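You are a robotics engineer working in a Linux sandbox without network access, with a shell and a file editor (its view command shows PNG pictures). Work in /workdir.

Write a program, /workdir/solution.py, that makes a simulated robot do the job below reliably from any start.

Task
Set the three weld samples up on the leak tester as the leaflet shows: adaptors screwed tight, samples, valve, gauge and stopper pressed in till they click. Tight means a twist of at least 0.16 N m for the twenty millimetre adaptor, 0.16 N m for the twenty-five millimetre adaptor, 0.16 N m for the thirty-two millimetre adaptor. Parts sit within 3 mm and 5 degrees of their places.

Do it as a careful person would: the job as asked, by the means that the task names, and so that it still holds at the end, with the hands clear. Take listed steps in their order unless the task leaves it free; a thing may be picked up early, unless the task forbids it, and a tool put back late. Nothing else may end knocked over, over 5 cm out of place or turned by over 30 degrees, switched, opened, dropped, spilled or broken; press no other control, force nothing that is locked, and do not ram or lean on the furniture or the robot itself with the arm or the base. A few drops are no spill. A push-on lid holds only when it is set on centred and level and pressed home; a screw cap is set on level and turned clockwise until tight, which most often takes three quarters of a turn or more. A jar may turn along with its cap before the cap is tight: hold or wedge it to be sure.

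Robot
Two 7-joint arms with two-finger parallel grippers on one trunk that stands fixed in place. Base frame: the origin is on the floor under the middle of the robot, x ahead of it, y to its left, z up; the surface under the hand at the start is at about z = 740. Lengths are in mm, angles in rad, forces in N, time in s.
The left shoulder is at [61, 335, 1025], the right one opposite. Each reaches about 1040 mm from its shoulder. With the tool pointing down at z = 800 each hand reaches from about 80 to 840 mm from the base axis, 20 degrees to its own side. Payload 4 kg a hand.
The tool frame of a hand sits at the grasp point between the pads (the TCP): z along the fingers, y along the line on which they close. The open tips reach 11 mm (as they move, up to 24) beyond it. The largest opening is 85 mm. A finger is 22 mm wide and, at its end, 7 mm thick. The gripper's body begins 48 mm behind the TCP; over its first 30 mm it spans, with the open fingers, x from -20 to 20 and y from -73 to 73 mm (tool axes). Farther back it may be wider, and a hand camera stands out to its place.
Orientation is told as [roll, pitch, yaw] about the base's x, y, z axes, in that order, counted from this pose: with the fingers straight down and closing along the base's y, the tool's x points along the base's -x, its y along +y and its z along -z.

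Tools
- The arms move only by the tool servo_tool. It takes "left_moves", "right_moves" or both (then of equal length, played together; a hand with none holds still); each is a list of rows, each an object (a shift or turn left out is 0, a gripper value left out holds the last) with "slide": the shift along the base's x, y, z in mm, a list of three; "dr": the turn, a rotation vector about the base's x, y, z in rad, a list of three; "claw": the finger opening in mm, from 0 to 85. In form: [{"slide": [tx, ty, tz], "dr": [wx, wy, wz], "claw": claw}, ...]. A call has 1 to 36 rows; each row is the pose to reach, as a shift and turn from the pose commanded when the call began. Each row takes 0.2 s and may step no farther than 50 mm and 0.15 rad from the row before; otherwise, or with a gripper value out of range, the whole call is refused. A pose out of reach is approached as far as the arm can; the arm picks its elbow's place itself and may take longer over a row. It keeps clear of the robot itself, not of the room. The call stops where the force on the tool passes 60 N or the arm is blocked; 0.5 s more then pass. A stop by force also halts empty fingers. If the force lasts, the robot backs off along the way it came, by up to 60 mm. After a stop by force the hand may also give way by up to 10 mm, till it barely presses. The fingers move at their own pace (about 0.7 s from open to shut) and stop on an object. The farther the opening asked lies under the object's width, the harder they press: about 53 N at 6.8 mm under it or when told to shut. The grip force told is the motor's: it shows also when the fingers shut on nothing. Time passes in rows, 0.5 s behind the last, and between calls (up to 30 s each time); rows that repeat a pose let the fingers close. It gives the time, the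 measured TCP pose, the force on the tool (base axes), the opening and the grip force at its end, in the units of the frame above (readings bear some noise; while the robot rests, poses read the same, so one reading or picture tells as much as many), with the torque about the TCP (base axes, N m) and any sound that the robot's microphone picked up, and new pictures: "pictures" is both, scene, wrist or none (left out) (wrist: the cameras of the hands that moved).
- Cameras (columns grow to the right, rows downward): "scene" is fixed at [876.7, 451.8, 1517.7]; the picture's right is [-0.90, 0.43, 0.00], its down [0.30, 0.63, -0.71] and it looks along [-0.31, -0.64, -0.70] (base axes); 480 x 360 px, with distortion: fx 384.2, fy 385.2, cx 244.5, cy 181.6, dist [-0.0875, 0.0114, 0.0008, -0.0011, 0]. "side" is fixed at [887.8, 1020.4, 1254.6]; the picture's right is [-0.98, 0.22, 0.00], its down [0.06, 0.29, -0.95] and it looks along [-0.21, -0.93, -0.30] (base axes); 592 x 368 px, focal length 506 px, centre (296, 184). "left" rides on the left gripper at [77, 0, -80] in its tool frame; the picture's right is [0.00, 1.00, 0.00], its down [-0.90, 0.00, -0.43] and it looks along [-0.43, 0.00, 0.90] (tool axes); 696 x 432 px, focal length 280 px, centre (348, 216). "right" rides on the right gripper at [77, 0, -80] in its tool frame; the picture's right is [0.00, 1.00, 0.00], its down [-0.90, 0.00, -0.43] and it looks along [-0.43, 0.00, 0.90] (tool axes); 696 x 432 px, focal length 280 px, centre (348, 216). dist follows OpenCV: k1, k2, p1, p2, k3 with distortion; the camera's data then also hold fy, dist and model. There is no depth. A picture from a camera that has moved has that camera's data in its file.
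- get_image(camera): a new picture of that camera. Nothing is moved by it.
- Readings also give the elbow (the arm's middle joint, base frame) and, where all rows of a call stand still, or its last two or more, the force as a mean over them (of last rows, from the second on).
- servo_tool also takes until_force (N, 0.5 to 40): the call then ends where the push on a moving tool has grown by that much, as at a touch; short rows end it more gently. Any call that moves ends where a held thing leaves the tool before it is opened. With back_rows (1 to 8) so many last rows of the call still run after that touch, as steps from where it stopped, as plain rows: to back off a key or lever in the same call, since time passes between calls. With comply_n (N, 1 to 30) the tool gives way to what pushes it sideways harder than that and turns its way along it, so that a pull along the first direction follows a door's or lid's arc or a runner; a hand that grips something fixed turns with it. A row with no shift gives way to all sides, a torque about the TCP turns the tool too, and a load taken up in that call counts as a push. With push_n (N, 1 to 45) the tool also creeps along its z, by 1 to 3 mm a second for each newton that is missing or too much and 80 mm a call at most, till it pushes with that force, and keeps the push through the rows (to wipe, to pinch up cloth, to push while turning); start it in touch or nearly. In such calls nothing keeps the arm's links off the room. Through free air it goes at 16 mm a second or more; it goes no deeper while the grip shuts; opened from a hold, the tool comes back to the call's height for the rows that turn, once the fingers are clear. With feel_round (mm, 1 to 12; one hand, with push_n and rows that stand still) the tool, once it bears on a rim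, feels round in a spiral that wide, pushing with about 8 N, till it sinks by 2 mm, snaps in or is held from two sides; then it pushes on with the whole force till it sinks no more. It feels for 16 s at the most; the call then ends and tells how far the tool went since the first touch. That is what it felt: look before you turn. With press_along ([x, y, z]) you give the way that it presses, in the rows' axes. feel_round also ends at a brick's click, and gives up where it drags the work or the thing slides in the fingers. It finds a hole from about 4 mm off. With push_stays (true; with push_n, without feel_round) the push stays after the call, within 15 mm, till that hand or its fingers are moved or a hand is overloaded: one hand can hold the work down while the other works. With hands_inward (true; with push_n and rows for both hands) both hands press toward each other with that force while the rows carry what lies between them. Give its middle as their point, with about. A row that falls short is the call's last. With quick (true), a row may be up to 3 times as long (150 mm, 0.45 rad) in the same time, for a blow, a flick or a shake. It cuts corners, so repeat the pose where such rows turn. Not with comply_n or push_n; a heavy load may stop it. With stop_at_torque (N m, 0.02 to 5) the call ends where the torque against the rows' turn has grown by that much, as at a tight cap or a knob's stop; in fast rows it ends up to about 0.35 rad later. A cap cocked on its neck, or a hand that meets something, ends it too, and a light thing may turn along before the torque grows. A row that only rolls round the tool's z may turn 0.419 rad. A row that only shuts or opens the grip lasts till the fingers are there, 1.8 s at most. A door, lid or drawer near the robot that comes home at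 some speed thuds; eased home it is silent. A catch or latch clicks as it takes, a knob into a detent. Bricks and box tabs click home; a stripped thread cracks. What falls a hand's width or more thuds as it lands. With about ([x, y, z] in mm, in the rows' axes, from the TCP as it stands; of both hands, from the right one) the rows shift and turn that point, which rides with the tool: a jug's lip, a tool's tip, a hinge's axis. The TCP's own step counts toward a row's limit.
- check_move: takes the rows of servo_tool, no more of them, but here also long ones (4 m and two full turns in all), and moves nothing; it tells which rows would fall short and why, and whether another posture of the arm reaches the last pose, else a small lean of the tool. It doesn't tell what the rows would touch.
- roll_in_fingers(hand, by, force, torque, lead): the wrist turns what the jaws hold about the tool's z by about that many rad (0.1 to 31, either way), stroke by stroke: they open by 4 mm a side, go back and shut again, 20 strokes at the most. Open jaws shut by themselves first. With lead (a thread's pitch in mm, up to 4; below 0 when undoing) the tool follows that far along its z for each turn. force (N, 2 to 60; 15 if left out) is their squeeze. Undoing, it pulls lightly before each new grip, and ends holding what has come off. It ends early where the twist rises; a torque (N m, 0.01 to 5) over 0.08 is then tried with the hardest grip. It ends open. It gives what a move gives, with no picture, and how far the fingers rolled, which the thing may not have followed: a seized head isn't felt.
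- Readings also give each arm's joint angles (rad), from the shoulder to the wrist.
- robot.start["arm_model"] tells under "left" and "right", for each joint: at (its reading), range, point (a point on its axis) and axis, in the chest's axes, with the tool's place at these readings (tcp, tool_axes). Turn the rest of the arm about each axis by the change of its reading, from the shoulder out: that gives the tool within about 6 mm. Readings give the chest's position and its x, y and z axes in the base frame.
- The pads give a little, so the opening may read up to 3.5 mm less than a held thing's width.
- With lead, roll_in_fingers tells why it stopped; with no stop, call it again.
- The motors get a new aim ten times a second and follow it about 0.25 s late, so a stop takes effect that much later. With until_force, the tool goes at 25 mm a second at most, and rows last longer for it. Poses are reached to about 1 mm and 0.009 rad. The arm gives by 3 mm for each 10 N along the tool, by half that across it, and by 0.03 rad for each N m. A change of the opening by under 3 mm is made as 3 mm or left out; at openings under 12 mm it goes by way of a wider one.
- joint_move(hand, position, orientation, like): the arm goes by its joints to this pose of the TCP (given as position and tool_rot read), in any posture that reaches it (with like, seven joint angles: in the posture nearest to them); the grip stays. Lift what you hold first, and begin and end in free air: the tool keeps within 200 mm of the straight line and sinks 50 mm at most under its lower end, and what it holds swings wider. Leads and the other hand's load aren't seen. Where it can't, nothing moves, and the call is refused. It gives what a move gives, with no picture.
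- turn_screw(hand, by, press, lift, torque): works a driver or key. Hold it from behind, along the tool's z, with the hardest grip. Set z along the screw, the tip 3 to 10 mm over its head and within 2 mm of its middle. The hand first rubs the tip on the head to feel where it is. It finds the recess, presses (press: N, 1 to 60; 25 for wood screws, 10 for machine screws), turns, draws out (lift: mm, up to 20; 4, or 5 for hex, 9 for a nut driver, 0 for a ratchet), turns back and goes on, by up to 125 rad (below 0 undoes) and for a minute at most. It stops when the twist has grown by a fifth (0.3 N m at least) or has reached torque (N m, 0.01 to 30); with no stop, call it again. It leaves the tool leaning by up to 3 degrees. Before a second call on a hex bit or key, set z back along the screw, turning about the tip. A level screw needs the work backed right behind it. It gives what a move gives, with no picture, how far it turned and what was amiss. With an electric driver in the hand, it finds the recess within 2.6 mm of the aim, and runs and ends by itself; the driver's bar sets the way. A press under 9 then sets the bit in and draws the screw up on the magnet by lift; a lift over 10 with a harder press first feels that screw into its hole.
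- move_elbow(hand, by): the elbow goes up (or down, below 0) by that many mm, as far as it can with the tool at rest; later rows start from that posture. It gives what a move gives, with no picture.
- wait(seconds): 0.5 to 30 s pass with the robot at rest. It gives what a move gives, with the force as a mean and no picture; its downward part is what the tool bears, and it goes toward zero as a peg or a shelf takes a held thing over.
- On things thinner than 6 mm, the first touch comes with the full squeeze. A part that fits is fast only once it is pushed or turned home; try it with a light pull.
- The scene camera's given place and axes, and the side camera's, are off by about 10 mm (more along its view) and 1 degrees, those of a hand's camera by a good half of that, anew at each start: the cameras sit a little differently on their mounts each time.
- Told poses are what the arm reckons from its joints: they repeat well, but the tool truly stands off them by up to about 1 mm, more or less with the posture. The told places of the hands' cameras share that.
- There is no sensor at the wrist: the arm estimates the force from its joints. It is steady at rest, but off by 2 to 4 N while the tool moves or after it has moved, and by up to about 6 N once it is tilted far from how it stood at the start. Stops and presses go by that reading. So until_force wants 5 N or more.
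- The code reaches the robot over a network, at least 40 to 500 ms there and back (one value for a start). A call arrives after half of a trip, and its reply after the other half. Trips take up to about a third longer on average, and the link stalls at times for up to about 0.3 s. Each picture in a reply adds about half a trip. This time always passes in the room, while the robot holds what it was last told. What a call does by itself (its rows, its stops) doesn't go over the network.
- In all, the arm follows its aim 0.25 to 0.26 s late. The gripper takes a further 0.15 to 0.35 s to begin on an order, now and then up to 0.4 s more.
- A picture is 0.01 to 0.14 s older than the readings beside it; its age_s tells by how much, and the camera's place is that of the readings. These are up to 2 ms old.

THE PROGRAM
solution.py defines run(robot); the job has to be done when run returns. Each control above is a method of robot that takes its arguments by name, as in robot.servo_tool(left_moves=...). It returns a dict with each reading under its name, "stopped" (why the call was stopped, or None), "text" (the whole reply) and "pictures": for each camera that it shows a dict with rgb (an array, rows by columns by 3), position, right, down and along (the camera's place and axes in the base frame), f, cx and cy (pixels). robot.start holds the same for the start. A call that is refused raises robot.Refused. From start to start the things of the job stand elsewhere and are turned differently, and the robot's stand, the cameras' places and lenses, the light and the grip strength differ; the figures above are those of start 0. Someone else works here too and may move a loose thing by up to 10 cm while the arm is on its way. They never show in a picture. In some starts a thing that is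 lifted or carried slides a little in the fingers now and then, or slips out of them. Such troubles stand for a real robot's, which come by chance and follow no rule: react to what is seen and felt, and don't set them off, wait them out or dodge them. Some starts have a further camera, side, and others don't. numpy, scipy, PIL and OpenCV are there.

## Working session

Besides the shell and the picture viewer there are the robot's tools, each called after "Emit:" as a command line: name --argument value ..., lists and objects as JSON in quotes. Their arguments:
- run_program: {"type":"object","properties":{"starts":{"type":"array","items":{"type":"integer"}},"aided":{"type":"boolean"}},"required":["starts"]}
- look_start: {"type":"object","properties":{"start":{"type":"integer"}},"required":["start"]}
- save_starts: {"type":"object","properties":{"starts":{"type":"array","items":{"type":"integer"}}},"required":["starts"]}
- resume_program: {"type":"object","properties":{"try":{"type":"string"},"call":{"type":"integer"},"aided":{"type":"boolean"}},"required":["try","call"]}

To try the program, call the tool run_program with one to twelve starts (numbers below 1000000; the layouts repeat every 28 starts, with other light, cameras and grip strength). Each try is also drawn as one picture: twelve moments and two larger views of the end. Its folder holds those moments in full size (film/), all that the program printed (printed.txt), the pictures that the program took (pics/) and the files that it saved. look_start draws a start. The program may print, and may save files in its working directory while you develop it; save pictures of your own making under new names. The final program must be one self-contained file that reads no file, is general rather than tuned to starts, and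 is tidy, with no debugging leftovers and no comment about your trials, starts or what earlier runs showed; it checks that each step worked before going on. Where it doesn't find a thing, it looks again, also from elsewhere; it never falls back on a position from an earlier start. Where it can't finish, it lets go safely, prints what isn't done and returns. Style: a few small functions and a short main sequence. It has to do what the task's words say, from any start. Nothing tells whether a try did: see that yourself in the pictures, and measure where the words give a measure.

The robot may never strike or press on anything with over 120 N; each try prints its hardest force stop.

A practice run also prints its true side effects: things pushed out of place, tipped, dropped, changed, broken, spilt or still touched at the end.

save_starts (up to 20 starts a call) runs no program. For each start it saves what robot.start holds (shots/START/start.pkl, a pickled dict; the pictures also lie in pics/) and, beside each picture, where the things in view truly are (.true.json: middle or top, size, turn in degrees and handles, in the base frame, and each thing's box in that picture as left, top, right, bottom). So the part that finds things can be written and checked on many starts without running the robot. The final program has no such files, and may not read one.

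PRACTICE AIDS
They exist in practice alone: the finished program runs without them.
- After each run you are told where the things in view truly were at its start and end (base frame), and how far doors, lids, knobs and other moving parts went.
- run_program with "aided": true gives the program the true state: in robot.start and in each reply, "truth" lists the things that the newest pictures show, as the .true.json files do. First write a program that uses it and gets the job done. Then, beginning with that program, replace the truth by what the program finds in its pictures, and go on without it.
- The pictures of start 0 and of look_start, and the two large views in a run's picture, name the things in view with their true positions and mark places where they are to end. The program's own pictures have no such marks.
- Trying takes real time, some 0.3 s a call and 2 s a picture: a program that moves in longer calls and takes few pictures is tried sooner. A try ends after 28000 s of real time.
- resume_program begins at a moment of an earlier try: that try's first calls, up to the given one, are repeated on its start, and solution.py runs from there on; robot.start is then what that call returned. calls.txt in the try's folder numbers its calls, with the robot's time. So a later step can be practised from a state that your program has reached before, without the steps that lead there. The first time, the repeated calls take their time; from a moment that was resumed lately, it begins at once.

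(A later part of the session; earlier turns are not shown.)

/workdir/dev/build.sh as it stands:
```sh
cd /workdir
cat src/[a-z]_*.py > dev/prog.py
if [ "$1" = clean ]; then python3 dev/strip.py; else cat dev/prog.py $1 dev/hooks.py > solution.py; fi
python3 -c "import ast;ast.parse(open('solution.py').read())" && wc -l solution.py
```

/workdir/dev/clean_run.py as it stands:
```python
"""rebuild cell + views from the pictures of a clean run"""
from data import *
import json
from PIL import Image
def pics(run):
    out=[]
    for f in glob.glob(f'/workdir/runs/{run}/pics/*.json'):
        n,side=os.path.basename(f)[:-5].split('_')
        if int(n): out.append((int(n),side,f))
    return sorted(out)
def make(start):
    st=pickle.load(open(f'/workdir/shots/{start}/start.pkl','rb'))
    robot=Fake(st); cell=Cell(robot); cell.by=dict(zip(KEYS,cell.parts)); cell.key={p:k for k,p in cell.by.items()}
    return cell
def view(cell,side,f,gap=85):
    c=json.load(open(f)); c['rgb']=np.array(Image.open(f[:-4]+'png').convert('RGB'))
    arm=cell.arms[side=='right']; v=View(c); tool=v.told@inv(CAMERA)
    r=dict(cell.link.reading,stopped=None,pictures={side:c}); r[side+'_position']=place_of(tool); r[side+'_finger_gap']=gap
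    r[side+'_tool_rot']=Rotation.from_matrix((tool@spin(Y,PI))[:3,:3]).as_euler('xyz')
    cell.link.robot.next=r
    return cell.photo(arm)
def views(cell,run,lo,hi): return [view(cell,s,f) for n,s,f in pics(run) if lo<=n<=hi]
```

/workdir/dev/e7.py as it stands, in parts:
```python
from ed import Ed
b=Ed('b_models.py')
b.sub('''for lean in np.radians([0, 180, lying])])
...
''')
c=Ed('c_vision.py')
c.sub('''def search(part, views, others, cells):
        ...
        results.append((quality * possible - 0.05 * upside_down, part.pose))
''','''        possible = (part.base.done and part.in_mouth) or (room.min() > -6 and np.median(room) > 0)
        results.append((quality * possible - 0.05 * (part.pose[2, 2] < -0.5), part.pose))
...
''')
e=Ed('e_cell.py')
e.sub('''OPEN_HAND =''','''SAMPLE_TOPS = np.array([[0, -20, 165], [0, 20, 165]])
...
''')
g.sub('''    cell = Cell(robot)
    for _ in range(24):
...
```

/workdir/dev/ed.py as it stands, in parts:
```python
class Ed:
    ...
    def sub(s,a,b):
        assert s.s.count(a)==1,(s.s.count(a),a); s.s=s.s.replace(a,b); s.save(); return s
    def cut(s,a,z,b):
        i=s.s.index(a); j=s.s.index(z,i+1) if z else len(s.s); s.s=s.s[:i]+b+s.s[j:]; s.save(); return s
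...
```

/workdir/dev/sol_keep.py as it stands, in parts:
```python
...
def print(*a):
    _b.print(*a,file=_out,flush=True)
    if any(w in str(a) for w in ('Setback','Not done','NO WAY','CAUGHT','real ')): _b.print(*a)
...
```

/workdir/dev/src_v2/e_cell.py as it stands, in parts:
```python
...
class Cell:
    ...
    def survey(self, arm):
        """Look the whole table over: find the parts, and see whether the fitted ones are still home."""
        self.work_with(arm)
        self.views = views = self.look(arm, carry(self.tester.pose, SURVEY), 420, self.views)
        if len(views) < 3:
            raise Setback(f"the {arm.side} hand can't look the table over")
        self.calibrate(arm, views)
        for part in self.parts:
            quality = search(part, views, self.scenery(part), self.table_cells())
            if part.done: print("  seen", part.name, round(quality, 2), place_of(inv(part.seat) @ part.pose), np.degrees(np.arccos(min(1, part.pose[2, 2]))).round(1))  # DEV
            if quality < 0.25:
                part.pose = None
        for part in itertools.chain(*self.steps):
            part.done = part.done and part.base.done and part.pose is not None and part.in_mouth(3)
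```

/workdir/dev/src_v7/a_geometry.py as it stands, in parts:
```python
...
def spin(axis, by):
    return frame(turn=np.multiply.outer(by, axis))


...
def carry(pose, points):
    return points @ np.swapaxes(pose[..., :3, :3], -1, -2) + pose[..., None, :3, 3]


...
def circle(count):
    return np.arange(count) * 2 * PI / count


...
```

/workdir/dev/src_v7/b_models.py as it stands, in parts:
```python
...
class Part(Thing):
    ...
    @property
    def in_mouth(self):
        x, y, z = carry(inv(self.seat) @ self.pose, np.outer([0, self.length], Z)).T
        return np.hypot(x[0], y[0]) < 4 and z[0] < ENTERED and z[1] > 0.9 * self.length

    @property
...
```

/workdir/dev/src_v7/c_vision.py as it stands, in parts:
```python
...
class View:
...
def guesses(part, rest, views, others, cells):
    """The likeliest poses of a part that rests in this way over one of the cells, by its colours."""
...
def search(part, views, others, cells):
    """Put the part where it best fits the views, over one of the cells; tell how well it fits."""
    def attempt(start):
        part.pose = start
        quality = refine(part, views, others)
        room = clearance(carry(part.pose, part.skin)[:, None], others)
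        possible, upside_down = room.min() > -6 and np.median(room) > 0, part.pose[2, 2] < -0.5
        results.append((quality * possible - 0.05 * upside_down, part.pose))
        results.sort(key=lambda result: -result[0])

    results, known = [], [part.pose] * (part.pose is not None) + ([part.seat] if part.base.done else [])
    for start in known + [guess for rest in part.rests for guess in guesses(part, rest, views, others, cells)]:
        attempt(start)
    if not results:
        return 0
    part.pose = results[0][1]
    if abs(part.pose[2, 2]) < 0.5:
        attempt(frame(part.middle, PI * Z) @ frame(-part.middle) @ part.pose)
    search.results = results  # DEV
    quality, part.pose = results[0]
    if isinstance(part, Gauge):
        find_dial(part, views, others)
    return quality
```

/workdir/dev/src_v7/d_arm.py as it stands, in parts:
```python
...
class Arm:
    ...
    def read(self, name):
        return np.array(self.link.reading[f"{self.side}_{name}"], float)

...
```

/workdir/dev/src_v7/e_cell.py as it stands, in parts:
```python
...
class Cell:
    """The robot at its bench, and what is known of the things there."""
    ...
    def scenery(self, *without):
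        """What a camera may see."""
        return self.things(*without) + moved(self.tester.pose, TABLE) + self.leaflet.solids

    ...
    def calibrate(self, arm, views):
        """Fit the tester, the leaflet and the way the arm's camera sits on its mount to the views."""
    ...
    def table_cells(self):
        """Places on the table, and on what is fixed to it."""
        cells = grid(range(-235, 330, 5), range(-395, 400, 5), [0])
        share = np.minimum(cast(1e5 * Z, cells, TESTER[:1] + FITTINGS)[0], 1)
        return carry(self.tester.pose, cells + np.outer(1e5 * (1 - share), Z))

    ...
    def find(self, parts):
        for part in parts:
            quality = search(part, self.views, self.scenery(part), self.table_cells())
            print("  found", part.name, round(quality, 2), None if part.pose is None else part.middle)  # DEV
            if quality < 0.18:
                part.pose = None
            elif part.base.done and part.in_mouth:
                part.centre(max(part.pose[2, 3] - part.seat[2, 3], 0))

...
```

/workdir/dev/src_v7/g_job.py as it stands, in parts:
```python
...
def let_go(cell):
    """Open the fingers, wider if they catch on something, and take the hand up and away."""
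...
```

```bash
cd /workdir/dev; python3 - <<'E'
s=open('e7.py').read()
i=s.index("g.sub('''    cell = Cell(robot)")
s=s[:i]+'''g.sub("""    cell = Cell(robot)
""","""    cell, setbacks = Cell(robot), []
""")
g.sub("""            with suppress(Setback):
                let_go(cell)
""","""            setbacks.append(str(setback))
            with suppress(Setback):
                let_go(cell)
            if setbacks.count(setbacks[-1]) > 6:
                break
""")
'''
open('e7.py','w').write(s)
E
python3 e7.py && sh build.sh && cat > t58.py <<'E'
from clean_run import *
run='031_start1015'; cell=make(1015)
V=views(cell,run,8,24); cell.calibrate(cell.arms[0],V)
for k in 'a32 a25 a20 s32 s25 s20'.split(): p=cell.by[k]; p.pose=p.seat; p.done=True
g=cell.by['gau']
for lo,hi in ((342,357),(377,389),(377,408),(427,439),(427,456),(508,521),(508,540),(573,585),(573,595),(603,613),(603,633),(638,649),(638,671)):
    V=views(cell,run,lo,hi); arm=V[0].arm; cell.calibrate(arm,V); cell.views=V
    if lo>500: p=cell.by['sto']; p.pose=p.seat; p.done=True
    if lo>570: p=cell.by['val']; p.pose=p.seat; p.done=True
    g.pose=None; t=time.time()
    q=search(g,V,cell.scenery(g),g.rests,cell.table_cells())
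    print(lo,hi,'%.0fs'%(time.time()-t),[(round(float(q),2),carry(inv(g.seat)@p,np.outer([0,g.length],Z)).round().tolist(),round(np.degrees(np.arctan2(p[1,0],p[0,0])))) for q,p in search.results[:3]])
E
python3 t58.py | grep -v calibrated
```

```text
1568 solution.py
342 357 3s [(0.38, [[-139.0, 152.0, -113.0], [-121.0, 73.0, -122.0]], -78), (0.36, [[-138.0, 152.0, -113.0], [-123.0, 73.0, -122.0]], -79), (0.25, [[-114.0, 152.0, -113.0], [-132.0, 73.0, -122.0]], -103)]
377 389 2s [(0.36, [[1.0, 1.0, 0.0], [2.0, -1.0, 81.0]], 89), (0.27, [[1.0, 1.0, -1.0], [3.0, 2.0, 80.0]], 107), (0.25, [[1.0, 1.0, 0.0], [2.0, 0.0, 81.0]], 61)]
377 408 3s [(0.3, [[1.0, -1.0, 2.0], [1.0, -2.0, 83.0]], 89), (0.21, [[0.0, -1.0, 1.0], [0.0, -0.0, 82.0]], 61), (0.19, [[-0.0, -1.0, -0.0], [-1.0, 2.0, 81.0]], 30)]
427 439 2s [(0.28, [[0.0, 1.0, 0.0], [0.0, -0.0, 81.0]], 79), (0.28, [[1.0, 1.0, 0.0], [0.0, -2.0, 81.0]], 75), (0.22, [[1.0, 1.0, 0.0], [1.0, -0.0, 81.0]], 32)]
427 456 3s [(0.23, [[1.0, 0.0, 0.0], [-1.0, -1.0, 81.0]], 78), (0.22, [[1.0, 0.0, -0.0], [-1.0, -2.0, 81.0]], 72), (0.2, [[1.0, 1.0, -0.0], [0.0, -3.0, 81.0]], 29)]
508 521 2s [(0.29, [[1.0, 1.0, 0.0], [3.0, 1.0, 81.0]], -8), (0.27, [[1.0, 1.0, 1.0], [2.0, 1.0, 82.0]], 168), (0.22, [[0.0, 1.0, 1.0], [4.0, 0.0, 82.0]], 28)]
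508 540 3s [(0.18, [[1.0, 0.0, 0.0], [0.0, -1.0, 81.0]], 22), (0.16, [[1.0, -1.0, -2.0], [2.0, 2.0, 79.0]], 119), (0.16, [[1.0, -0.0, -1.0], [1.0, 1.0, 80.0]], -4)]
573 585 1s [(0.36, [[0.0, -0.0, 0.0], [1.0, -0.0, 81.0]], 50), (0.36, [[0.0, 0.0, -0.0], [1.0, -0.0, 81.0]], 54), (0.28, [[0.0, 0.0, -1.0], [2.0, 2.0, 80.0]], 86)]
573 595 2s [(0.29, [[0.0, -0.0, 0.0], [1.0, -0.0, 81.0]], 54), (0.28, [[0.0, -0.0, 0.0], [1.0, -0.0, 81.0]], 49), (0.23, [[-0.0, -0.0, 0.0], [3.0, 0.0, 81.0]], 79)]
603 613 1s [(0.09, [[-0.0, -3.0, -0.0], [-1.0, -2.0, 81.0]], 3), (0.08, [[1.0, -1.0, 1.0], [1.0, -1.0, 82.0]], 29), (0.08, [[1.0, -2.0, 1.0], [-1.0, -1.0, 82.0]], 62)]
603 633 3s [(0.09, [[1.0, -3.0, -1.0], [-2.0, -1.0, 79.0]], -20), (0.08, [[3.0, -2.0, 2.0], [-1.0, 2.0, 83.0]], 124), (0.08, [[-34.0, 30.0, -83.0], [46.0, 37.0, -93.0]], 2)]
638 649 1s [(0.1, [[-41.0, -9.0, -101.0], [-41.0, -9.0, -20.0]], -146), (0.0, [[-5.0, 1.0, 0.0], [-3.0, -1.0, 81.0]], -5), (0.0, [[-2.0, -3.0, 0.0], [-1.0, -3.0, 81.0]], 25)]
638 671 4s [(0.09, [[-0.0, -1.0, 4.0], [1.0, -2.0, 85.0]], 146), (0.08, [[-3.0, -2.0, 2.0], [1.0, -1.0, 83.0]], 63), (0.07, [[131.0, -48.0, -53.0], [132.0, -50.0, -134.0]], -120)]
```

```bash
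cd /workdir/dev; python3 - <<'E'
from ed import Ed
c=Ed('c_vision.py')
c.cut('''    results, known = [], [part.pose]''','''    if not results:''','''    results, set_in = [], part.pose is not None and part.in_mouth
    if part.pose is not None:
        attempt(part.pose)
    if not (set_in and part.in_mouth and results[0][0] > 0.2):
        starts = [guess for rest in attitudes for guess in guesses(part, rest, views, others, cells)]
        for start in starts + (list(part.seat @ spin(Z, circle(6) / 2)) if part.base.done else []):
            attempt(start)
''')
c.sub('''possible = (part.base.done and part.in_mouth) or (room''','''possible = part.in_mouth or (room''')
b=Ed('b_models.py')
b.sub('''    def in_mouth(self):
''','''    def in_mouth(self):
        if self.pose is None or not self.base.done:
            return False
''')
c.sub('''part.pose is not None and part.in_mouth
''','''part.in_mouth
''')
Ed('e_cell.py').sub('elif part.base.done and part.in_mouth:','elif part.in_mouth:')
E
grep -n "in_mouth" ../src/*.py; sed -n '/^def search/,$p' ../src/c_vision.py; sh build.sh; python3 -c "
print([(s,s%28) for s in (1007,1015,2018,2024,2026,2032,2036,2039,2028,2029,2021,2016)])"
```

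```text
../src/b_models.py:102:    def in_mouth(self):
../src/c_vision.py:237:        possible = part.in_mouth or (room.min() > -6 and np.median(room) > 0)
../src/c_vision.py:241:    results, set_in = [], part.in_mouth
../src/c_vision.py:244:    if not (set_in and part.in_mouth and results[0][0] > 0.2):
../src/e_cell.py:150:            elif part.in_mouth:
../src/f_plan.py:160:    if not (part.ready and part.in_mouth):
../src/g_job.py:34:    view = None if part.in_mouth else cell.photo(arm)
../src/g_job.py:209:    if not part.in_mouth or (isinstance(part, Gauge) and not swivel(cell, move)):
def search(part, views, others, attitudes, cells):
    """Put the part where it best fits the views; tell how well it fits.

    It is looked for where it was, on its seat, and in each of the attitudes over each of the cells."""
    def attempt(start):
        part.pose = start
        quality = refine(part, views, others)
        room = clearance(carry(part.pose, part.skin)[:, None], others)
        possible = part.in_mouth or (room.min() > -6 and np.median(room) > 0)
        results.append((quality * possible - 0.05 * (part.pose[2, 2] < -0.5), part.pose))
        results.sort(key=lambda result: -result[0])

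    results, set_in = [], part.in_mouth
    if part.pose is not None:
        attempt(part.pose)
    if not (set_in and part.in_mouth and results[0][0] > 0.2):
        starts = [guess for rest in attitudes for guess in guesses(part, rest, views, others, cells)]
        for start in starts + (list(part.seat @ spin(Z, circle(6) / 2)) if part.base.done else []):
            attempt(start)
    if not results:
        return 0
    part.pose = results[0][1]
    if abs(part.pose[2, 2]) < 0.5:
        attempt(frame(part.middle, PI * Z) @ frame(-part.middle) @ part.pose)
    search.results = results  # DEV
    quality, part.pose = results[0]
    if isinstance(part, Gauge):
        find_dial(part, views, others)
    return quality


1573 solution.py
[(1007, 27), (1015, 7), (2018, 2), (2024, 8), (2026, 10), (2032, 16), (2036, 20), (2039, 23), (2028, 12), (2029, 13), (2021, 5), (2016, 0)]
```

Emit:
run_program --starts '[1007,1015,2018,2024,2026,2032,2036,2039,2028,2029,2021,2016]' --aided true

```text
start 1007: the program ran to its end; ended at 3255 s after 963 calls; force stops 0; side effects: lt pipe25 on the floor; picture: runs/033_start1007/film.png
truly, at the start (base frame, mm): twenty millimetre adaptor middle [331.0, 260.0, 756.0], turned 78.0 degrees; twenty millimetre weld sample middle [636.0, 666.0, 754.0], turned 9.0 degrees; bleed valve middle [321.0, 427.0, 755.0], turned 69.0 degrees; twenty-five millimetre adaptor middle [519.0, 410.0, 756.0], turned -43.0 degrees; twenty-five millimetre weld sample middle [329.0, 743.0, 755.0], turned 161.0 degrees; pressure gauge middle [633.0, 98.0, 755.0], turned -146.0 degrees; thirty-two millimetre adaptor middle [545.0, 499.0, 756.0], turned -6.0 degrees; thirty-two millimetre weld sample middle [360.0, 526.0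, 760.0], turned 44.0 degrees; blanking stopper middle [542.0, 306.0, 760.0], turned -11.0 degrees; leaflet middle [692.0, 375.0, 873.0], turned -90.0 degrees
truly, at the end (base frame, mm): twenty millimetre adaptor middle [470.0, 465.0, 790.0], turned 114.0 degrees; twenty millimetre weld sample middle [470.0, 465.0, 830.0], turned 58.0 degrees; bleed valve middle [342.0, 306.0, 755.0], turned 33.0 degrees; twenty-five millimetre adaptor middle [470.0, 375.0, 790.0], turned -143.0 degrees; twenty-five millimetre weld sample middle [309.0, 836.0, 16.0], turned -19.0 degrees; pressure gauge middle [320.0, 47.0, 755.0], turned 61.0 degrees; thirty-two millimetre adaptor middle [470.0, 285.0, 790.0], turned 68.0 degrees; thirty-two millimetre weld sample middle [470.0, 285.0, 833.0], turned -143.0 degrees; blanking stopper middle [542.0, 306.0, 760.0], turned -11.0 degrees; leaflet middle [692.0, 375.0, 873.0], turned -90.0 degrees
Setback at 586 s: the left hand fell short: stopped in row 6 (left hand): the held thing left the tool; the commanded pose is now the measured one
Setback at 724 s: the fingers don't hold the 25 mm sample
Setback at 981 s: the left hand fell short: stopped in row 11 (left hand): the held thing left the tool; the commanded pose is now the measured one
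Setback at 1097 s: the left hand has no way aside
Setback at 1477 s: found no way to take the 25 mm sample
Setback at 1780 s: found no way to take the 25 mm sample
Setback at 2061 s: found no way to take the 25 mm sample
Setback at 2368 s: found no way to take the 25 mm sample
Setback at 2665 s: found no way to take the 25 mm sample
Setback at 2965 s: found no way to take the 25 mm sample
Setback at 3228 s: found no way to take the 25 mm sample
Not done: 25 mm sample, valve, gauge, stopper
real 2831 cpu 647 03:58:56

start 1015: the program ran to its end; ended at 1396 s after 501 calls; force stops 0; side effects: none; picture: runs/033_start1015/film.png
truly, at the start (base frame, mm): twenty millimetre adaptor middle [425.0, -231.0, 756.0], turned 73.0 degrees; twenty millimetre weld sample middle [970.0, 79.0, 754.0], turned 52.0 degrees; bleed valve middle [575.0, -167.0, 755.0], turned 174.0 degrees; twenty-five millimetre adaptor middle [637.0, 152.0, 756.0], turned -156.0 degrees; twenty-five millimetre weld sample middle [569.0, 22.0, 756.0], turned -149.0 degrees; pressure gauge middle [539.0, 115.0, 755.0], turned 12.0 degrees; thirty-two millimetre adaptor middle [507.0, -5.0, 756.0], turned -4.0 degrees; thirty-two millimetre weld sample middle [691.0, 263.0, 759.0], turned 102.0 degrees; blanking stopper middle [417.0, -17.0, 760.0], turned -140.0 degrees; leaflet middle [795.0, -169.0, 873.0], turned -132.0 degrees
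truly, at the end (base frame, mm): twenty millimetre adaptor middle [732.0, 67.0, 790.0], turned -137.0 degrees; twenty millimetre weld sample middle [732.0, 67.0, 830.0], turned 126.0 degrees; bleed valve middle [732.0, 67.0, 889.0], turned 150.0 degrees; twenty-five millimetre adaptor middle [668.0, 3.0, 790.0], turned -132.0 degrees; twenty-five millimetre weld sample middle [668.0, 3.0, 836.0], turned 124.0 degrees; pressure gauge middle [668.0, 3.0, 913.0], turned -135.0 degrees; thirty-two millimetre adaptor middle [605.0, -60.0, 790.0], turned 86.0 degrees; thirty-two millimetre weld sample middle [605.0, -60.0, 833.0], turned -166.0 degrees; blanking stopper middle [605.0, -60.0, 887.0], turned 38.0 degrees; leaflet middle [795.0, -169.0, 873.0], turned -132.0 degrees
Setback at 74 s: the 25 mm adaptor isn't where it was
Setback at 369 s: the 20 mm adaptor doesn't go in
Setback at 902 s: the 20 mm sample doesn't click
real 1254 cpu 126 03:32:26

start 2018: the program ran to its end; ended at 1303 s after 446 calls; force stops 0; side effects: none; picture: runs/033_start2018/film.png
truly, at the start (base frame, mm): twenty millimetre adaptor middle [434.0, -135.0, 756.0], turned 112.0 degrees; twenty millimetre weld sample middle [554.0, 297.0, 754.0], turned 53.0 degrees; bleed valve middle [684.0, 3.0, 755.0], turned 167.0 degrees; twenty-five millimetre adaptor middle [455.0, 264.0, 756.0], turned -46.0 degrees; twenty-five millimetre weld sample middle [733.0, 271.0, 756.0], turned 48.0 degrees; pressure gauge middle [554.0, -108.0, 755.0], turned -30.0 degrees; thirty-two millimetre adaptor middle [685.0, 138.0, 756.0], turned -143.0 degrees; thirty-two millimetre weld sample middle [427.0, -32.0, 760.0], turned -74.0 degrees; blanking stopper middle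 [633.0, -171.0, 765.0], turned 64.0 degrees; leaflet middle [845.0, -23.0, 873.0], turned -89.0 degrees
truly, at the end (base frame, mm): twenty millimetre adaptor middle [620.0, 65.0, 790.0], turned -74.0 degrees; twenty millimetre weld sample middle [620.0, 65.0, 830.0], turned 105.0 degrees; bleed valve middle [620.0, 65.0, 889.0], turned 94.0 degrees; twenty-five millimetre adaptor middle [620.0, -25.0, 790.0], turned 83.0 degrees; twenty-five millimetre weld sample middle [620.0, -25.0, 836.0], turned 87.0 degrees; pressure gauge middle [620.0, -25.0, 913.0], turned -89.0 degrees; thirty-two millimetre adaptor middle [620.0, -115.0, 790.0], turned 85.0 degrees; thirty-two millimetre weld sample middle [620.0, -115.0, 833.0], turned -153.0 degrees; blanking stopper middle [620.0, -115.0, 887.0], turned 104.0 degrees; leaflet middle [845.0, -23.0, 873.0], turned -89.0 degrees
Setback at 267 s: the 20 mm adaptor isn't where it was
real 1196 cpu 147 03:31:28

start 2024: the program ran to its end; ended at 951 s after 350 calls; force stops 0; side effects: none; picture: runs/033_start2024/film.png
truly, at the start (base frame, mm): twenty millimetre adaptor middle [402.0, 65.0, 756.0], turned 138.0 degrees; twenty millimetre weld sample middle [517.0, 59.0, 754.0], turned 130.0 degrees; bleed valve middle [330.0, -23.0, 755.0], turned -37.0 degrees; twenty-five millimetre adaptor middle [565.0, 125.0, 756.0], turned -42.0 degrees; twenty-five millimetre weld sample middle [677.0, 198.0, 756.0], turned 84.0 degrees; pressure gauge middle [347.0, -131.0, 755.0], turned -93.0 degrees; thirty-two millimetre adaptor middle [537.0, 203.0, 756.0], turned 12.0 degrees; thirty-two millimetre weld sample middle [788.0, 105.0, 760.0], turned 96.0 degrees; blanking stopper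 middle [506.0, -257.0, 760.0], turned 120.0 degrees; leaflet middle [790.0, -118.0, 873.0], turned -135.0 degrees
truly, at the end (base frame, mm): twenty millimetre adaptor middle [697.0, 102.0, 790.0], turned -134.0 degrees; twenty millimetre weld sample middle [697.0, 102.0, 830.0], turned 107.0 degrees; bleed valve middle [696.0, 102.0, 889.0], turned 105.0 degrees; twenty-five millimetre adaptor middle [633.0, 39.0, 790.0], turned 135.0 degrees; twenty-five millimetre weld sample middle [633.0, 39.0, 836.0], turned -137.0 degrees; pressure gauge middle [633.0, 39.0, 913.0], turned -135.0 degrees; thirty-two millimetre adaptor middle [569.0, -25.0, 790.0], turned 3.0 degrees; thirty-two millimetre weld sample middle [569.0, -25.0, 833.0], turned -26.0 degrees; blanking stopper middle [569.0, -25.0, 887.0], turned -147.0 degrees; leaflet middle [790.0, -118.0, 873.0], turned -135.0 degrees
real 889 cpu 60 03:26:33

start 2026: the program ran to its end; ended at 1085 s after 362 calls; force stops 0; side effects: none; picture: runs/033_start2026/film.png
truly, at the start (base frame, mm): twenty millimetre adaptor middle [486.0, -149.0, 756.0], turned 93.0 degrees; twenty millimetre weld sample middle [282.0, 148.0, 753.0], turned 153.0 degrees; bleed valve middle [316.0, -28.0, 755.0], turned 178.0 degrees; twenty-five millimetre adaptor middle [354.0, -141.0, 756.0], turned 42.0 degrees; twenty-five millimetre weld sample middle [535.0, 147.0, 756.0], turned -160.0 degrees; pressure gauge middle [518.0, -289.0, 755.0], turned 36.0 degrees; thirty-two millimetre adaptor middle [407.0, 180.0, 756.0], turned 67.0 degrees; thirty-two millimetre weld sample middle [324.0, 370.0, 759.0], turned -113.0 degrees; blanking stopper middle [538.0, -68.0, 760.0], turned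 -59.0 degrees; leaflet middle [690.0, 44.0, 873.0], turned -90.0 degrees
truly, at the end (base frame, mm): twenty millimetre adaptor middle [470.0, 115.0, 790.0], turned -143.0 degrees; twenty millimetre weld sample middle [470.0, 115.0, 830.0], turned 71.0 degrees; bleed valve middle [470.0, 115.0, 889.0], turned 78.0 degrees; twenty-five millimetre adaptor middle [470.0, 25.0, 790.0], turned -82.0 degrees; twenty-five millimetre weld sample middle [470.0, 25.0, 836.0], turned 79.0 degrees; pressure gauge middle [470.0, 25.0, 913.0], turned -90.0 degrees; thirty-two millimetre adaptor middle [470.0, -65.0, 790.0], turned 68.0 degrees; thirty-two millimetre weld sample middle [470.0, -65.0, 833.0], turned -113.0 degrees; blanking stopper middle [470.0, -65.0, 887.0], turned -1.0 degrees; leaflet middle [690.0, 44.0, 873.0], turned -90.0 degrees
real 1031 cpu 70 03:29:12

start 2032: the program ran to its end; ended at 874 s after 316 calls; force stops 0; side effects: none; picture: runs/033_start2032/film.png
truly, at the start (base frame, mm): twenty millimetre adaptor middle [587.0, 217.0, 756.0], turned -87.0 degrees; twenty millimetre weld sample middle [444.0, 654.0, 753.0], turned 60.0 degrees; bleed valve middle [351.0, 184.0, 755.0], turned -113.0 degrees; twenty-five millimetre adaptor middle [430.0, 163.0, 756.0], turned 175.0 degrees; twenty-five millimetre weld sample middle [334.0, 444.0, 756.0], turned -117.0 degrees; pressure gauge middle [560.0, 19.0, 755.0], turned -101.0 degrees; thirty-two millimetre adaptor middle [442.0, 391.0, 756.0], turned 108.0 degrees; thirty-two millimetre weld sample middle [499.0, 513.0, 760.0], turned 95.0 degrees; blanking stopper middle [384.0, 2.0, 760.0], turned -40.0 degrees; leaflet middle [739.0, 314.0, 873.0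], turned -89.0 degrees
truly, at the end (base frame, mm): twenty millimetre adaptor middle [520.0, 415.0, 790.0], turned 11.0 degrees; twenty millimetre weld sample middle [520.0, 415.0, 830.0], turned 146.0 degrees; bleed valve middle [520.0, 415.0, 889.0], turned 120.0 degrees; twenty-five millimetre adaptor middle [520.0, 325.0, 790.0], turned 66.0 degrees; twenty-five millimetre weld sample middle [520.0, 325.0, 836.0], turned -107.0 degrees; pressure gauge middle [520.0, 325.0, 913.0], turned -90.0 degrees; thirty-two millimetre adaptor middle [520.0, 235.0, 790.0], turned -136.0 degrees; thirty-two millimetre weld sample middle [520.0, 235.0, 833.0], turned -118.0 degrees; blanking stopper middle [520.0, 235.0, 887.0], turned -43.0 degrees; leaflet middle [739.0, 314.0, 873.0], turned -89.0 degrees
real 833 cpu 57 03:25:54

start 2036: the program ran to its end; ended at 1096 s after 390 calls; force stops 0; side effects: none; picture: runs/033_start2036/film.png
truly, at the start (base frame, mm): twenty millimetre adaptor middle [348.0, -297.0, 756.0], turned -54.0 degrees; twenty millimetre weld sample middle [422.0, 136.0, 754.0], turned -3.0 degrees; bleed valve middle [482.0, -331.0, 755.0], turned 104.0 degrees; twenty-five millimetre adaptor middle [457.0, -148.0, 756.0], turned 177.0 degrees; twenty-five millimetre weld sample middle [436.0, 318.0, 756.0], turned 76.0 degrees; pressure gauge middle [580.0, 38.0, 755.0], turned -18.0 degrees; thirty-two millimetre adaptor middle [598.0, -146.0, 756.0], turned 150.0 degrees; thirty-two millimetre weld sample middle [407.0, -67.0, 760.0], turned -74.0 degrees; blanking stopper middle [347.0, -222.0, 760.0], turned -4.0 degrees; leaflet middle [742.0, -25.0, 873.0], turned -90.0 degrees
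truly, at the end (base frame, mm): twenty millimetre adaptor middle [520.0, 65.0, 790.0], turned 132.0 degrees; twenty millimetre weld sample middle [520.0, 65.0, 830.0], turned -41.0 degrees; bleed valve middle [520.0, 65.0, 889.0], turned 137.0 degrees; twenty-five millimetre adaptor middle [520.0, -25.0, 790.0], turned -78.0 degrees; twenty-five millimetre weld sample middle [520.0, -25.0, 836.0], turned 86.0 degrees; pressure gauge middle [520.0, -25.0, 913.0], turned -90.0 degrees; thirty-two millimetre adaptor middle [520.0, -115.0, 790.0], turned -122.0 degrees; thirty-two millimetre weld sample middle [520.0, -115.0, 833.0], turned -95.0 degrees; blanking stopper middle [520.0, -115.0, 887.0], turned -160.0 degrees; leaflet middle [742.0, -25.0, 873.0], turned -90.0 degrees
real 1006 cpu 83 03:28:19

start 2039: the program ran to its end; ended at 1124 s after 403 calls; force stops 0; side effects: none; picture: runs/033_start2039/film.png
truly, at the start (base frame, mm): twenty millimetre adaptor middle [409.0, 84.0, 756.0], turned 177.0 degrees; twenty millimetre weld sample middle [572.0, 139.0, 754.0], turned 105.0 degrees; bleed valve middle [428.0, -170.0, 755.0], turned -39.0 degrees; twenty-five millimetre adaptor middle [792.0, 337.0, 756.0], turned -166.0 degrees; twenty-five millimetre weld sample middle [701.0, 172.0, 756.0], turned 121.0 degrees; pressure gauge middle [526.0, -263.0, 755.0], turned -60.0 degrees; thirty-two millimetre adaptor middle [646.0, -69.0, 756.0], turned -149.0 degrees; thirty-two millimetre weld sample middle [813.0, 136.0, 759.0], turned 49.0 degrees; blanking stopper middle [467.0, -11.0, 760.0], turned 90.0 degrees; leaflet middle [790.0, -118.0, 873.0], turned -135.0 degrees
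truly, at the end (base frame, mm): twenty millimetre adaptor middle [697.0, 102.0, 790.0], turned -78.0 degrees; twenty millimetre weld sample middle [697.0, 102.0, 830.0], turned 131.0 degrees; bleed valve middle [696.0, 102.0, 890.0], turned 10.0 degrees; twenty-five millimetre adaptor middle [633.0, 39.0, 790.0], turned 149.0 degrees; twenty-five millimetre weld sample middle [633.0, 39.0, 836.0], turned 72.0 degrees; pressure gauge middle [633.0, 39.0, 913.0], turned -135.0 degrees; thirty-two millimetre adaptor middle [569.0, -25.0, 790.0], turned 88.0 degrees; thirty-two millimetre weld sample middle [569.0, -25.0, 833.0], turned -39.0 degrees; blanking stopper middle [569.0, -25.0, 887.0], turned 2.0 degrees; leaflet middle [790.0, -118.0, 873.0], turned -135.0 degrees
Setback at 171 s: the 32 mm adaptor isn't where it was
real 1047 cpu 112 03:29:28

start 2028: the program ran to its end; ended at 1101 s after 396 calls; force stops 0; side effects: none; picture: runs/033_start2028/film.png
truly, at the start (base frame, mm): twenty millimetre adaptor middle [595.0, 9.0, 756.0], turned 162.0 degrees; twenty millimetre weld sample middle [674.0, 158.0, 754.0], turned 156.0 degrees; bleed valve middle [466.0, -319.0, 755.0], turned -6.0 degrees; twenty-five millimetre adaptor middle [648.0, -184.0, 756.0], turned 160.0 degrees; twenty-five millimetre weld sample middle [632.0, 84.0, 756.0], turned 41.0 degrees; pressure gauge middle [545.0, -331.0, 755.0], turned -57.0 degrees; thirty-two millimetre adaptor middle [497.0, -103.0, 756.0], turned -48.0 degrees; thirty-two millimetre weld sample middle [806.0, 224.0, 759.0], turned -59.0 degrees; blanking stopper middle [359.0, -188.0, 760.0], turned 13.0 degrees
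truly, at the end (base frame, mm): twenty millimetre adaptor middle [732.0, -4.0, 790.0], turned -169.0 degrees; twenty millimetre weld sample middle [732.0, -4.0, 830.0], turned 90.0 degrees; bleed valve middle [732.0, -4.0, 889.0], turned 151.0 degrees; twenty-five millimetre adaptor middle [668.0, -67.0, 790.0], turned -149.0 degrees; twenty-five millimetre weld sample middle [668.0, -67.0, 836.0], turned 147.0 degrees; pressure gauge middle [668.0, -67.0, 913.0], turned -135.0 degrees; thirty-two millimetre adaptor middle [605.0, -131.0, 790.0], turned 40.0 degrees; thirty-two millimetre weld sample middle [605.0, -131.0, 833.0], turned -165.0 degrees; blanking stopper middle [605.0, -131.0, 887.0], turned -87.0 degrees; leaflet middle [825.0, -224.0, 873.0], turned -135.0 degrees
real 1025 cpu 100 03:28:51

start 2029: the program ran to its end; ended at 1168 s after 370 calls; force stops 0; side effects: none; picture: runs/033_start2029/film.png
truly, at the start (base frame, mm): twenty millimetre adaptor middle [351.0, -244.0, 756.0], turned 168.0 degrees; twenty millimetre weld sample middle [425.0, 130.0, 754.0], turned 170.0 degrees; bleed valve middle [420.0, 33.0, 755.0], turned 123.0 degrees; twenty-five millimetre adaptor middle [347.0, -15.0, 756.0], turned 53.0 degrees; twenty-five millimetre weld sample middle [585.0, 232.0, 756.0], turned 37.0 degrees; pressure gauge middle [552.0, -81.0, 756.0], turned -69.0 degrees; thirty-two millimetre adaptor middle [445.0, -97.0, 756.0], turned 66.0 degrees; thirty-two millimetre weld sample middle [393.0, 221.0, 759.0], turned 164.0 degrees; blanking stopper middle [645.0, -249.0, 760.0], turned 15.0 degrees; leaflet middle [742.0, 75.0, 873.0], turned -90.0 degrees
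truly, at the end (base frame, mm): twenty millimetre adaptor middle [520.0, 165.0, 790.0], turned -90.0 degrees; twenty millimetre weld sample middle [520.0, 165.0, 830.0], turned -138.0 degrees; bleed valve middle [521.0, 165.0, 890.0], turned 89.0 degrees; twenty-five millimetre adaptor middle [520.0, 75.0, 790.0], turned 69.0 degrees; twenty-five millimetre weld sample middle [520.0, 75.0, 836.0], turned 84.0 degrees; pressure gauge middle [520.0, 75.0, 913.0], turned -90.0 degrees; thirty-two millimetre adaptor middle [520.0, -15.0, 790.0], turned 121.0 degrees; thirty-two millimetre weld sample middle [520.0, -15.0, 833.0], turned -119.0 degrees; blanking stopper middle [520.0, -15.0, 887.0], turned -111.0 degrees; leaflet middle [742.0, 75.0, 873.0], turned -90.0 degrees
real 1029 cpu 67 03:29:08

start 2021: the program ran to its end; ended at 4378 s after 1372 calls; force stops 0; side effects: lt pipe25 on the floor; picture: runs/033_start2021/film.png
truly, at the start (base frame, mm): twenty millimetre adaptor middle [603.0, 233.0, 756.0], turned -75.0 degrees; twenty millimetre weld sample middle [535.0, 152.0, 754.0], turned -17.0 degrees; bleed valve middle [344.0, -100.0, 755.0], turned 150.0 degrees; twenty-five millimetre adaptor middle [411.0, 27.0, 756.0], turned -109.0 degrees; twenty-five millimetre weld sample middle [477.0, 86.0, 756.0], turned -12.0 degrees; pressure gauge middle [551.0, 39.0, 755.0], turned 144.0 degrees; thirty-two millimetre adaptor middle [493.0, -70.0, 756.0], turned -139.0 degrees; thirty-two millimetre weld sample middle [948.0, 120.0, 759.0], turned 24.0 degrees; blanking stopper middle [510.0, -246.0, 760.0], turned 56.0 degrees; leaflet middle [752.0, -111.0, 873.0], turned -129.0 degrees
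truly, at the end (base frame, mm): twenty millimetre adaptor middle [697.0, 102.0, 790.0], turned -156.0 degrees; twenty millimetre weld sample middle [697.0, 102.0, 830.0], turned 93.0 degrees; bleed valve middle [631.0, 194.0, 755.0], turned -161.0 degrees; twenty-five millimetre adaptor middle [633.0, 39.0, 790.0], turned -119.0 degrees; twenty-five millimetre weld sample middle [892.0, -21.0, 16.0], turned -19.0 degrees; pressure gauge middle [560.0, 81.0, 755.0], turned 145.0 degrees; thirty-two millimetre adaptor middle [569.0, -25.0, 790.0], turned -168.0 degrees; thirty-two millimetre weld sample middle [569.0, -25.0, 833.0], turned 158.0 degrees; blanking stopper middle [510.0, -246.0, 760.0], turned 56.0 degrees
Setback at 837 s: the left hand fell short: stopped in row 5 (left hand): the held thing left the tool; the commanded pose is now the measured one
Setback at 1100 s: the fingers don't hold the 25 mm sample
Setback at 1340 s: the fingers don't hold the 25 mm sample
Setback at 1568 s: the fingers don't hold the 25 mm sample
Setback at 1794 s: the fingers don't hold the 25 mm sample
Setback at 2058 s: the fingers don't hold the 25 mm sample
Setback at 2302 s: the fingers don't hold the 25 mm sample
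Setback at 2680 s: found no way to take the 25 mm sample
Setback at 2928 s: found no way to take the 25 mm sample
Setback at 3217 s: found no way to take the 25 mm sample
Setback at 3514 s: found no way to take the 25 mm sample
Setback at 3805 s: found no way to take the 25 mm sample
Setback at 4076 s: found no way to take the 25 mm sample
Setback at 4353 s: found no way to take the 25 mm sample
Not done: 25 mm sample, valve, gauge, stopper
real 3673 cpu 962 04:12:46

start 2016: the program ran to its end; ended at 1263 s after 438 calls; force stops 0; side effects: none; picture: runs/033_start2016/film.png
truly, at the start (base frame, mm): twenty millimetre adaptor middle [499.0, -189.0, 756.0], turned 4.0 degrees; twenty millimetre weld sample middle [825.0, -77.0, 753.0], turned 29.0 degrees; bleed valve middle [578.0, -139.0, 755.0], turned 14.0 degrees; twenty-five millimetre adaptor middle [419.0, -172.0, 756.0], turned -26.0 degrees; twenty-five millimetre weld sample middle [644.0, 93.0, 756.0], turned 148.0 degrees; pressure gauge middle [632.0, -293.0, 755.0], turned -4.0 degrees; thirty-two millimetre adaptor middle [958.0, -117.0, 756.0], turned 11.0 degrees; thirty-two millimetre weld sample middle [582.0, -9.0, 760.0], turned 63.0 degrees; blanking stopper middle [359.0, -357.0, 760.0], turned -55.0 degrees; leaflet middle [784.0, -343.0, 873.0], turned -135.0 degrees
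truly, at the end (base frame, mm): twenty millimetre adaptor middle [697.0, -110.0, 790.0], turned 76.0 degrees; twenty millimetre weld sample middle [697.0, -110.0, 830.0], turned 159.0 degrees; bleed valve middle [697.0, -110.0, 889.0], turned 93.0 degrees; twenty-five millimetre adaptor middle [633.0, -173.0, 790.0], turned 174.0 degrees; twenty-five millimetre weld sample middle [633.0, -173.0, 836.0], turned 79.0 degrees; pressure gauge middle [633.0, -173.0, 913.0], turned -135.0 degrees; thirty-two millimetre adaptor middle [569.0, -237.0, 790.0], turned -61.0 degrees; thirty-two millimetre weld sample middle [569.0, -237.0, 833.0], turned -74.0 degrees; blanking stopper middle [569.0, -237.0, 887.0], turned 151.0 degrees; leaflet middle [784.0, -343.0, 873.0], turned -135.0 degrees
Setback at 966 s: the gauge doesn't go in
real 1186 cpu 117 03:31:33
```

```bash
cd /workdir; ls runs | tail -14 | tr '\n' ' '; echo; grep -n -v -E "^  (seen|found [^2]|found 20)|calibrated" runs/033_start1007/dev.txt | sed -n '/ 5[0-9][0-9] /,$p' | head -70 | cut -c1-200
```

```text
031_start1021 031_start1023 033_start1007 033_start1015 033_start2016 033_start2018 033_start2021 033_start2024 033_start2026 033_start2028 033_start2029 033_start2032 033_start2036 033_start2039 
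78:Setback at 586 s: the left hand fell short: stopped in row 6 (left hand): the held thing left the tool; the commanded pose is now the measured one
84:  found 25 mm sample 0.06 [470.31 376.43 835.98]
89:  found 25 mm sample 0.19 [635.12 658.16 753.03]
90:702 clear_part 25 mm sample left 34 3.0 [16. 16.]
91:  again 0.21 6.3 0.59
92:  descend 722.2 [-0.02  0.07 -0.64] F [0.5 1.6 1.7] T -0.06 gap 42.3 0.1  
93:Setback at 724 s: the fingers don't hold the 25 mm sample
99:  found 25 mm sample 0.07 [580.32 654.13 787.96]
104:  found 25 mm sample 0.06 [469.3  376.39 835.96]
105:  found 25 mm sample 0.06 [625.57 651.25 775.12]
111:  found 25 mm sample 0.09 [335.73 487.28 787.96]
116:  found 25 mm sample 0.06 [469.04 374.95 837.84]
117:  found 25 mm sample 0.06 [469.04 374.95 837.84]
118:961 clear_part 32 mm sample left 41 2.0 [15. 16.]
119:  again 0.46 3.3 0.96
120:  descend 972.4 [ 0.04 -0.06 -0.44] F [0.  1.4 2.6] T 0.0 gap 49.2 0.0  
121:Setback at 981 s: the left hand fell short: stopped in row 11 (left hand): the held thing left the tool; the commanded pose is now the measured one
127:  found 25 mm sample 0.06 [365.79 170.67 787.96]
132:  found 25 mm sample 0.06 [468.28 376.39 835.32]
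133:  found 25 mm sample 0.08 [621.95 679.14 786.68]
134:Setback at 1097 s: the left hand has no way aside
140:  found 25 mm sample 0.08 [470.17 373.93 835.94]
145:  found 25 mm sample 0.06 [469.72 374.29 835.94]
146:  found 25 mm sample 0.06 [469.72 374.29 835.94]
152:  found 25 mm sample 0.07 [468.22 374.34 835.94]
157:  found 25 mm sample 0.07 [468.25 374.48 835.94]
158:  found 25 mm sample 0.07 [468.25 374.48 835.94]
159:1330 fit_part 32 mm sample right 41 1.0 [10. 75.]
160:  again 0.49 0.7 1.0
161:  descend 1354.7 [-0.62 -0.53 -0.72] F [ 1.  -0.5  1.1] T 0.25 gap 49.2 0.2  
162:  descend 1365.8 [0.26 0.14 1.56] F [ 1.6 -0.3  5.9] T 0.77 gap 40.8 57.5  
163:  descend 1366.8 [0.26 0.24 1.56] F [1.8 0.  5.6] T 0.77 gap 40.8 56.9  
164:  push 9 1369.0 [0.26 0.14 1.56] F [ 2.  -0.3  9.1] T 0.79 gap 40.5 57.9  
165:  push 16 1371.2 [0.36 0.04 1.46] F [ 0.9 -2.4 16. ] T 0.81 gap 40.5 57.4  
166:  push 2 1373.3 [ 0.06 -0.26  2.76] F [1.8 0.9 1.8] T 0.79 gap 40.5 57.0  
167:  seated 1373.3 [ 0.06 -0.26  2.76] F [1.8 0.9 1.8] T 0.79 gap 40.5 57.0  
168:1383 press_part 32 mm sample right 30.0 0.4 [17. 17.]
169:  descend 1392.5 [ 0.53 -0.41  1.34] F [1.4 0.7 3.7] T 0.14 gap 30.3 0.3  
170:  push 10 1394.7 [ 0.63 -0.01  1.04] F [ 1.  -0.3  9.8] T 0.1 gap 30.3 0.7  
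171:  push 17 1396.9 [1.13 0.39 0.74] F [ 0.7 -1.2 17.1] T 0.07 gap 30.3 1.1  
172:  push 24 1399.0 [1.63 0.39 0.44] F [ 1.3 -1.9 23.9] T 0.14 gap 30.9 3.0  
173:  push 31 1401.2 [-0.07 -0.01 -1.06] F [ 0.6 -3.4 31. ] T 0.18 gap 29.7 4.8  snap
174:1413 fit_part 20 mm sample left 29 2.0 [16. 90.]
175:  again 0.57 2.7 0.99
176:  descend 1422.6 [-0.55 -0.39 -0.28] F [-0.1  1.4 -0.1] T -0.06 gap 37.2 0.1  
177:  descend 1431.4 [ 0.19 -0.36  1.26] F [0.1 0.3 5.5] T -0.21 gap 28.8 57.2  
178:  push 9 1433.7 [ 0.09 -0.56  1.16] F [0.1 0.6 8.9] T -0.22 gap 28.8 57.1  
179:  push 16 1435.9 [-0.01 -0.46  0.96] F [-1.   0.8 14.4] T -0.27 gap 28.8 57.4  
180:  push 2 1438.0 [ 0.19 -0.36  1.46] F [ 0.3 -0.2  1.2] T -0.26 gap 28.8 57.0  
181:  seated 1438.0 [ 0.19 -0.36  1.46] F [ 0.3 -0.2  1.2] T -0.26 gap 28.8 57.0  
182:1450 press_part 20 mm sample left 18.0 0.0 [0. 0.]
183:  descend 1457.8 [ 0.2  -0.16  1.43] F [-0.1  2.4  2.6] T 0.06 gap 18.3 0.0 (left hand): the force on the too 
184:  push 10 1460.0 [0.1  0.04 1.23] F [-0.6  1.7  9.6] T 0.02 gap 18.3 0.2  
185:  push 17 1462.3 [0.7  0.14 1.13] F [-2.   1.2 17.3] T 0.04 gap 18.3 0.4  
186:  push 24 1464.5 [ 0.7  -0.16  0.93] F [-2.3  1.2 24.9] T 0.05 gap 18.9 1.2  
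187:  push 31 1466.7 [ 1.2  -0.06  0.83] F [-2.5  1.6 32.3] T 0.04 gap 18.9 2.7  
188:  push 38 1469.3 [ 0.6  -1.36 -0.47] F [-1.7 -0.3 35.9] T 0.05 gap 16.8 1.8  snap
189:Setback at 1477 s: found no way to take the 25 mm sample
194:  found 25 mm sample 0.07 [469.52 374.14 835.94]
198:  found 25 mm sample 0.07 [470.43 374.63 835.94]
199:  found 25 mm sample 0.07 [470.43 374.63 835.94]
204:  found 25 mm sample 0.06 [468.88 374.92 835.95]
208:  found 25 mm sample 0.06 [469.12 374.51 835.95]
209:  found 25 mm sample 0.06 [469.12 374.51 835.95]
210:1738 clear_part valve right 30 2.8 [14. 14.]
211:  again 0.33 0.5 1.0
212:  descend 1764.7 [-0.06  0.31 -0.63] F [1.  1.8 2.3] T 0.3 gap 37.5 0.0  
213:  descend 1771.9 [0.06 0.36 3.07] F [ 0.1 -1.   5.8] T 0.4 gap 30.0 57.4  
214:  descend 1772.9 [0.06 0.36 3.07] F [ 0.2 -1.   5.8] T 0.39 gap 30.0 57.3  
215:Setback at 1780 s: found no way to take the 25 mm sample
```

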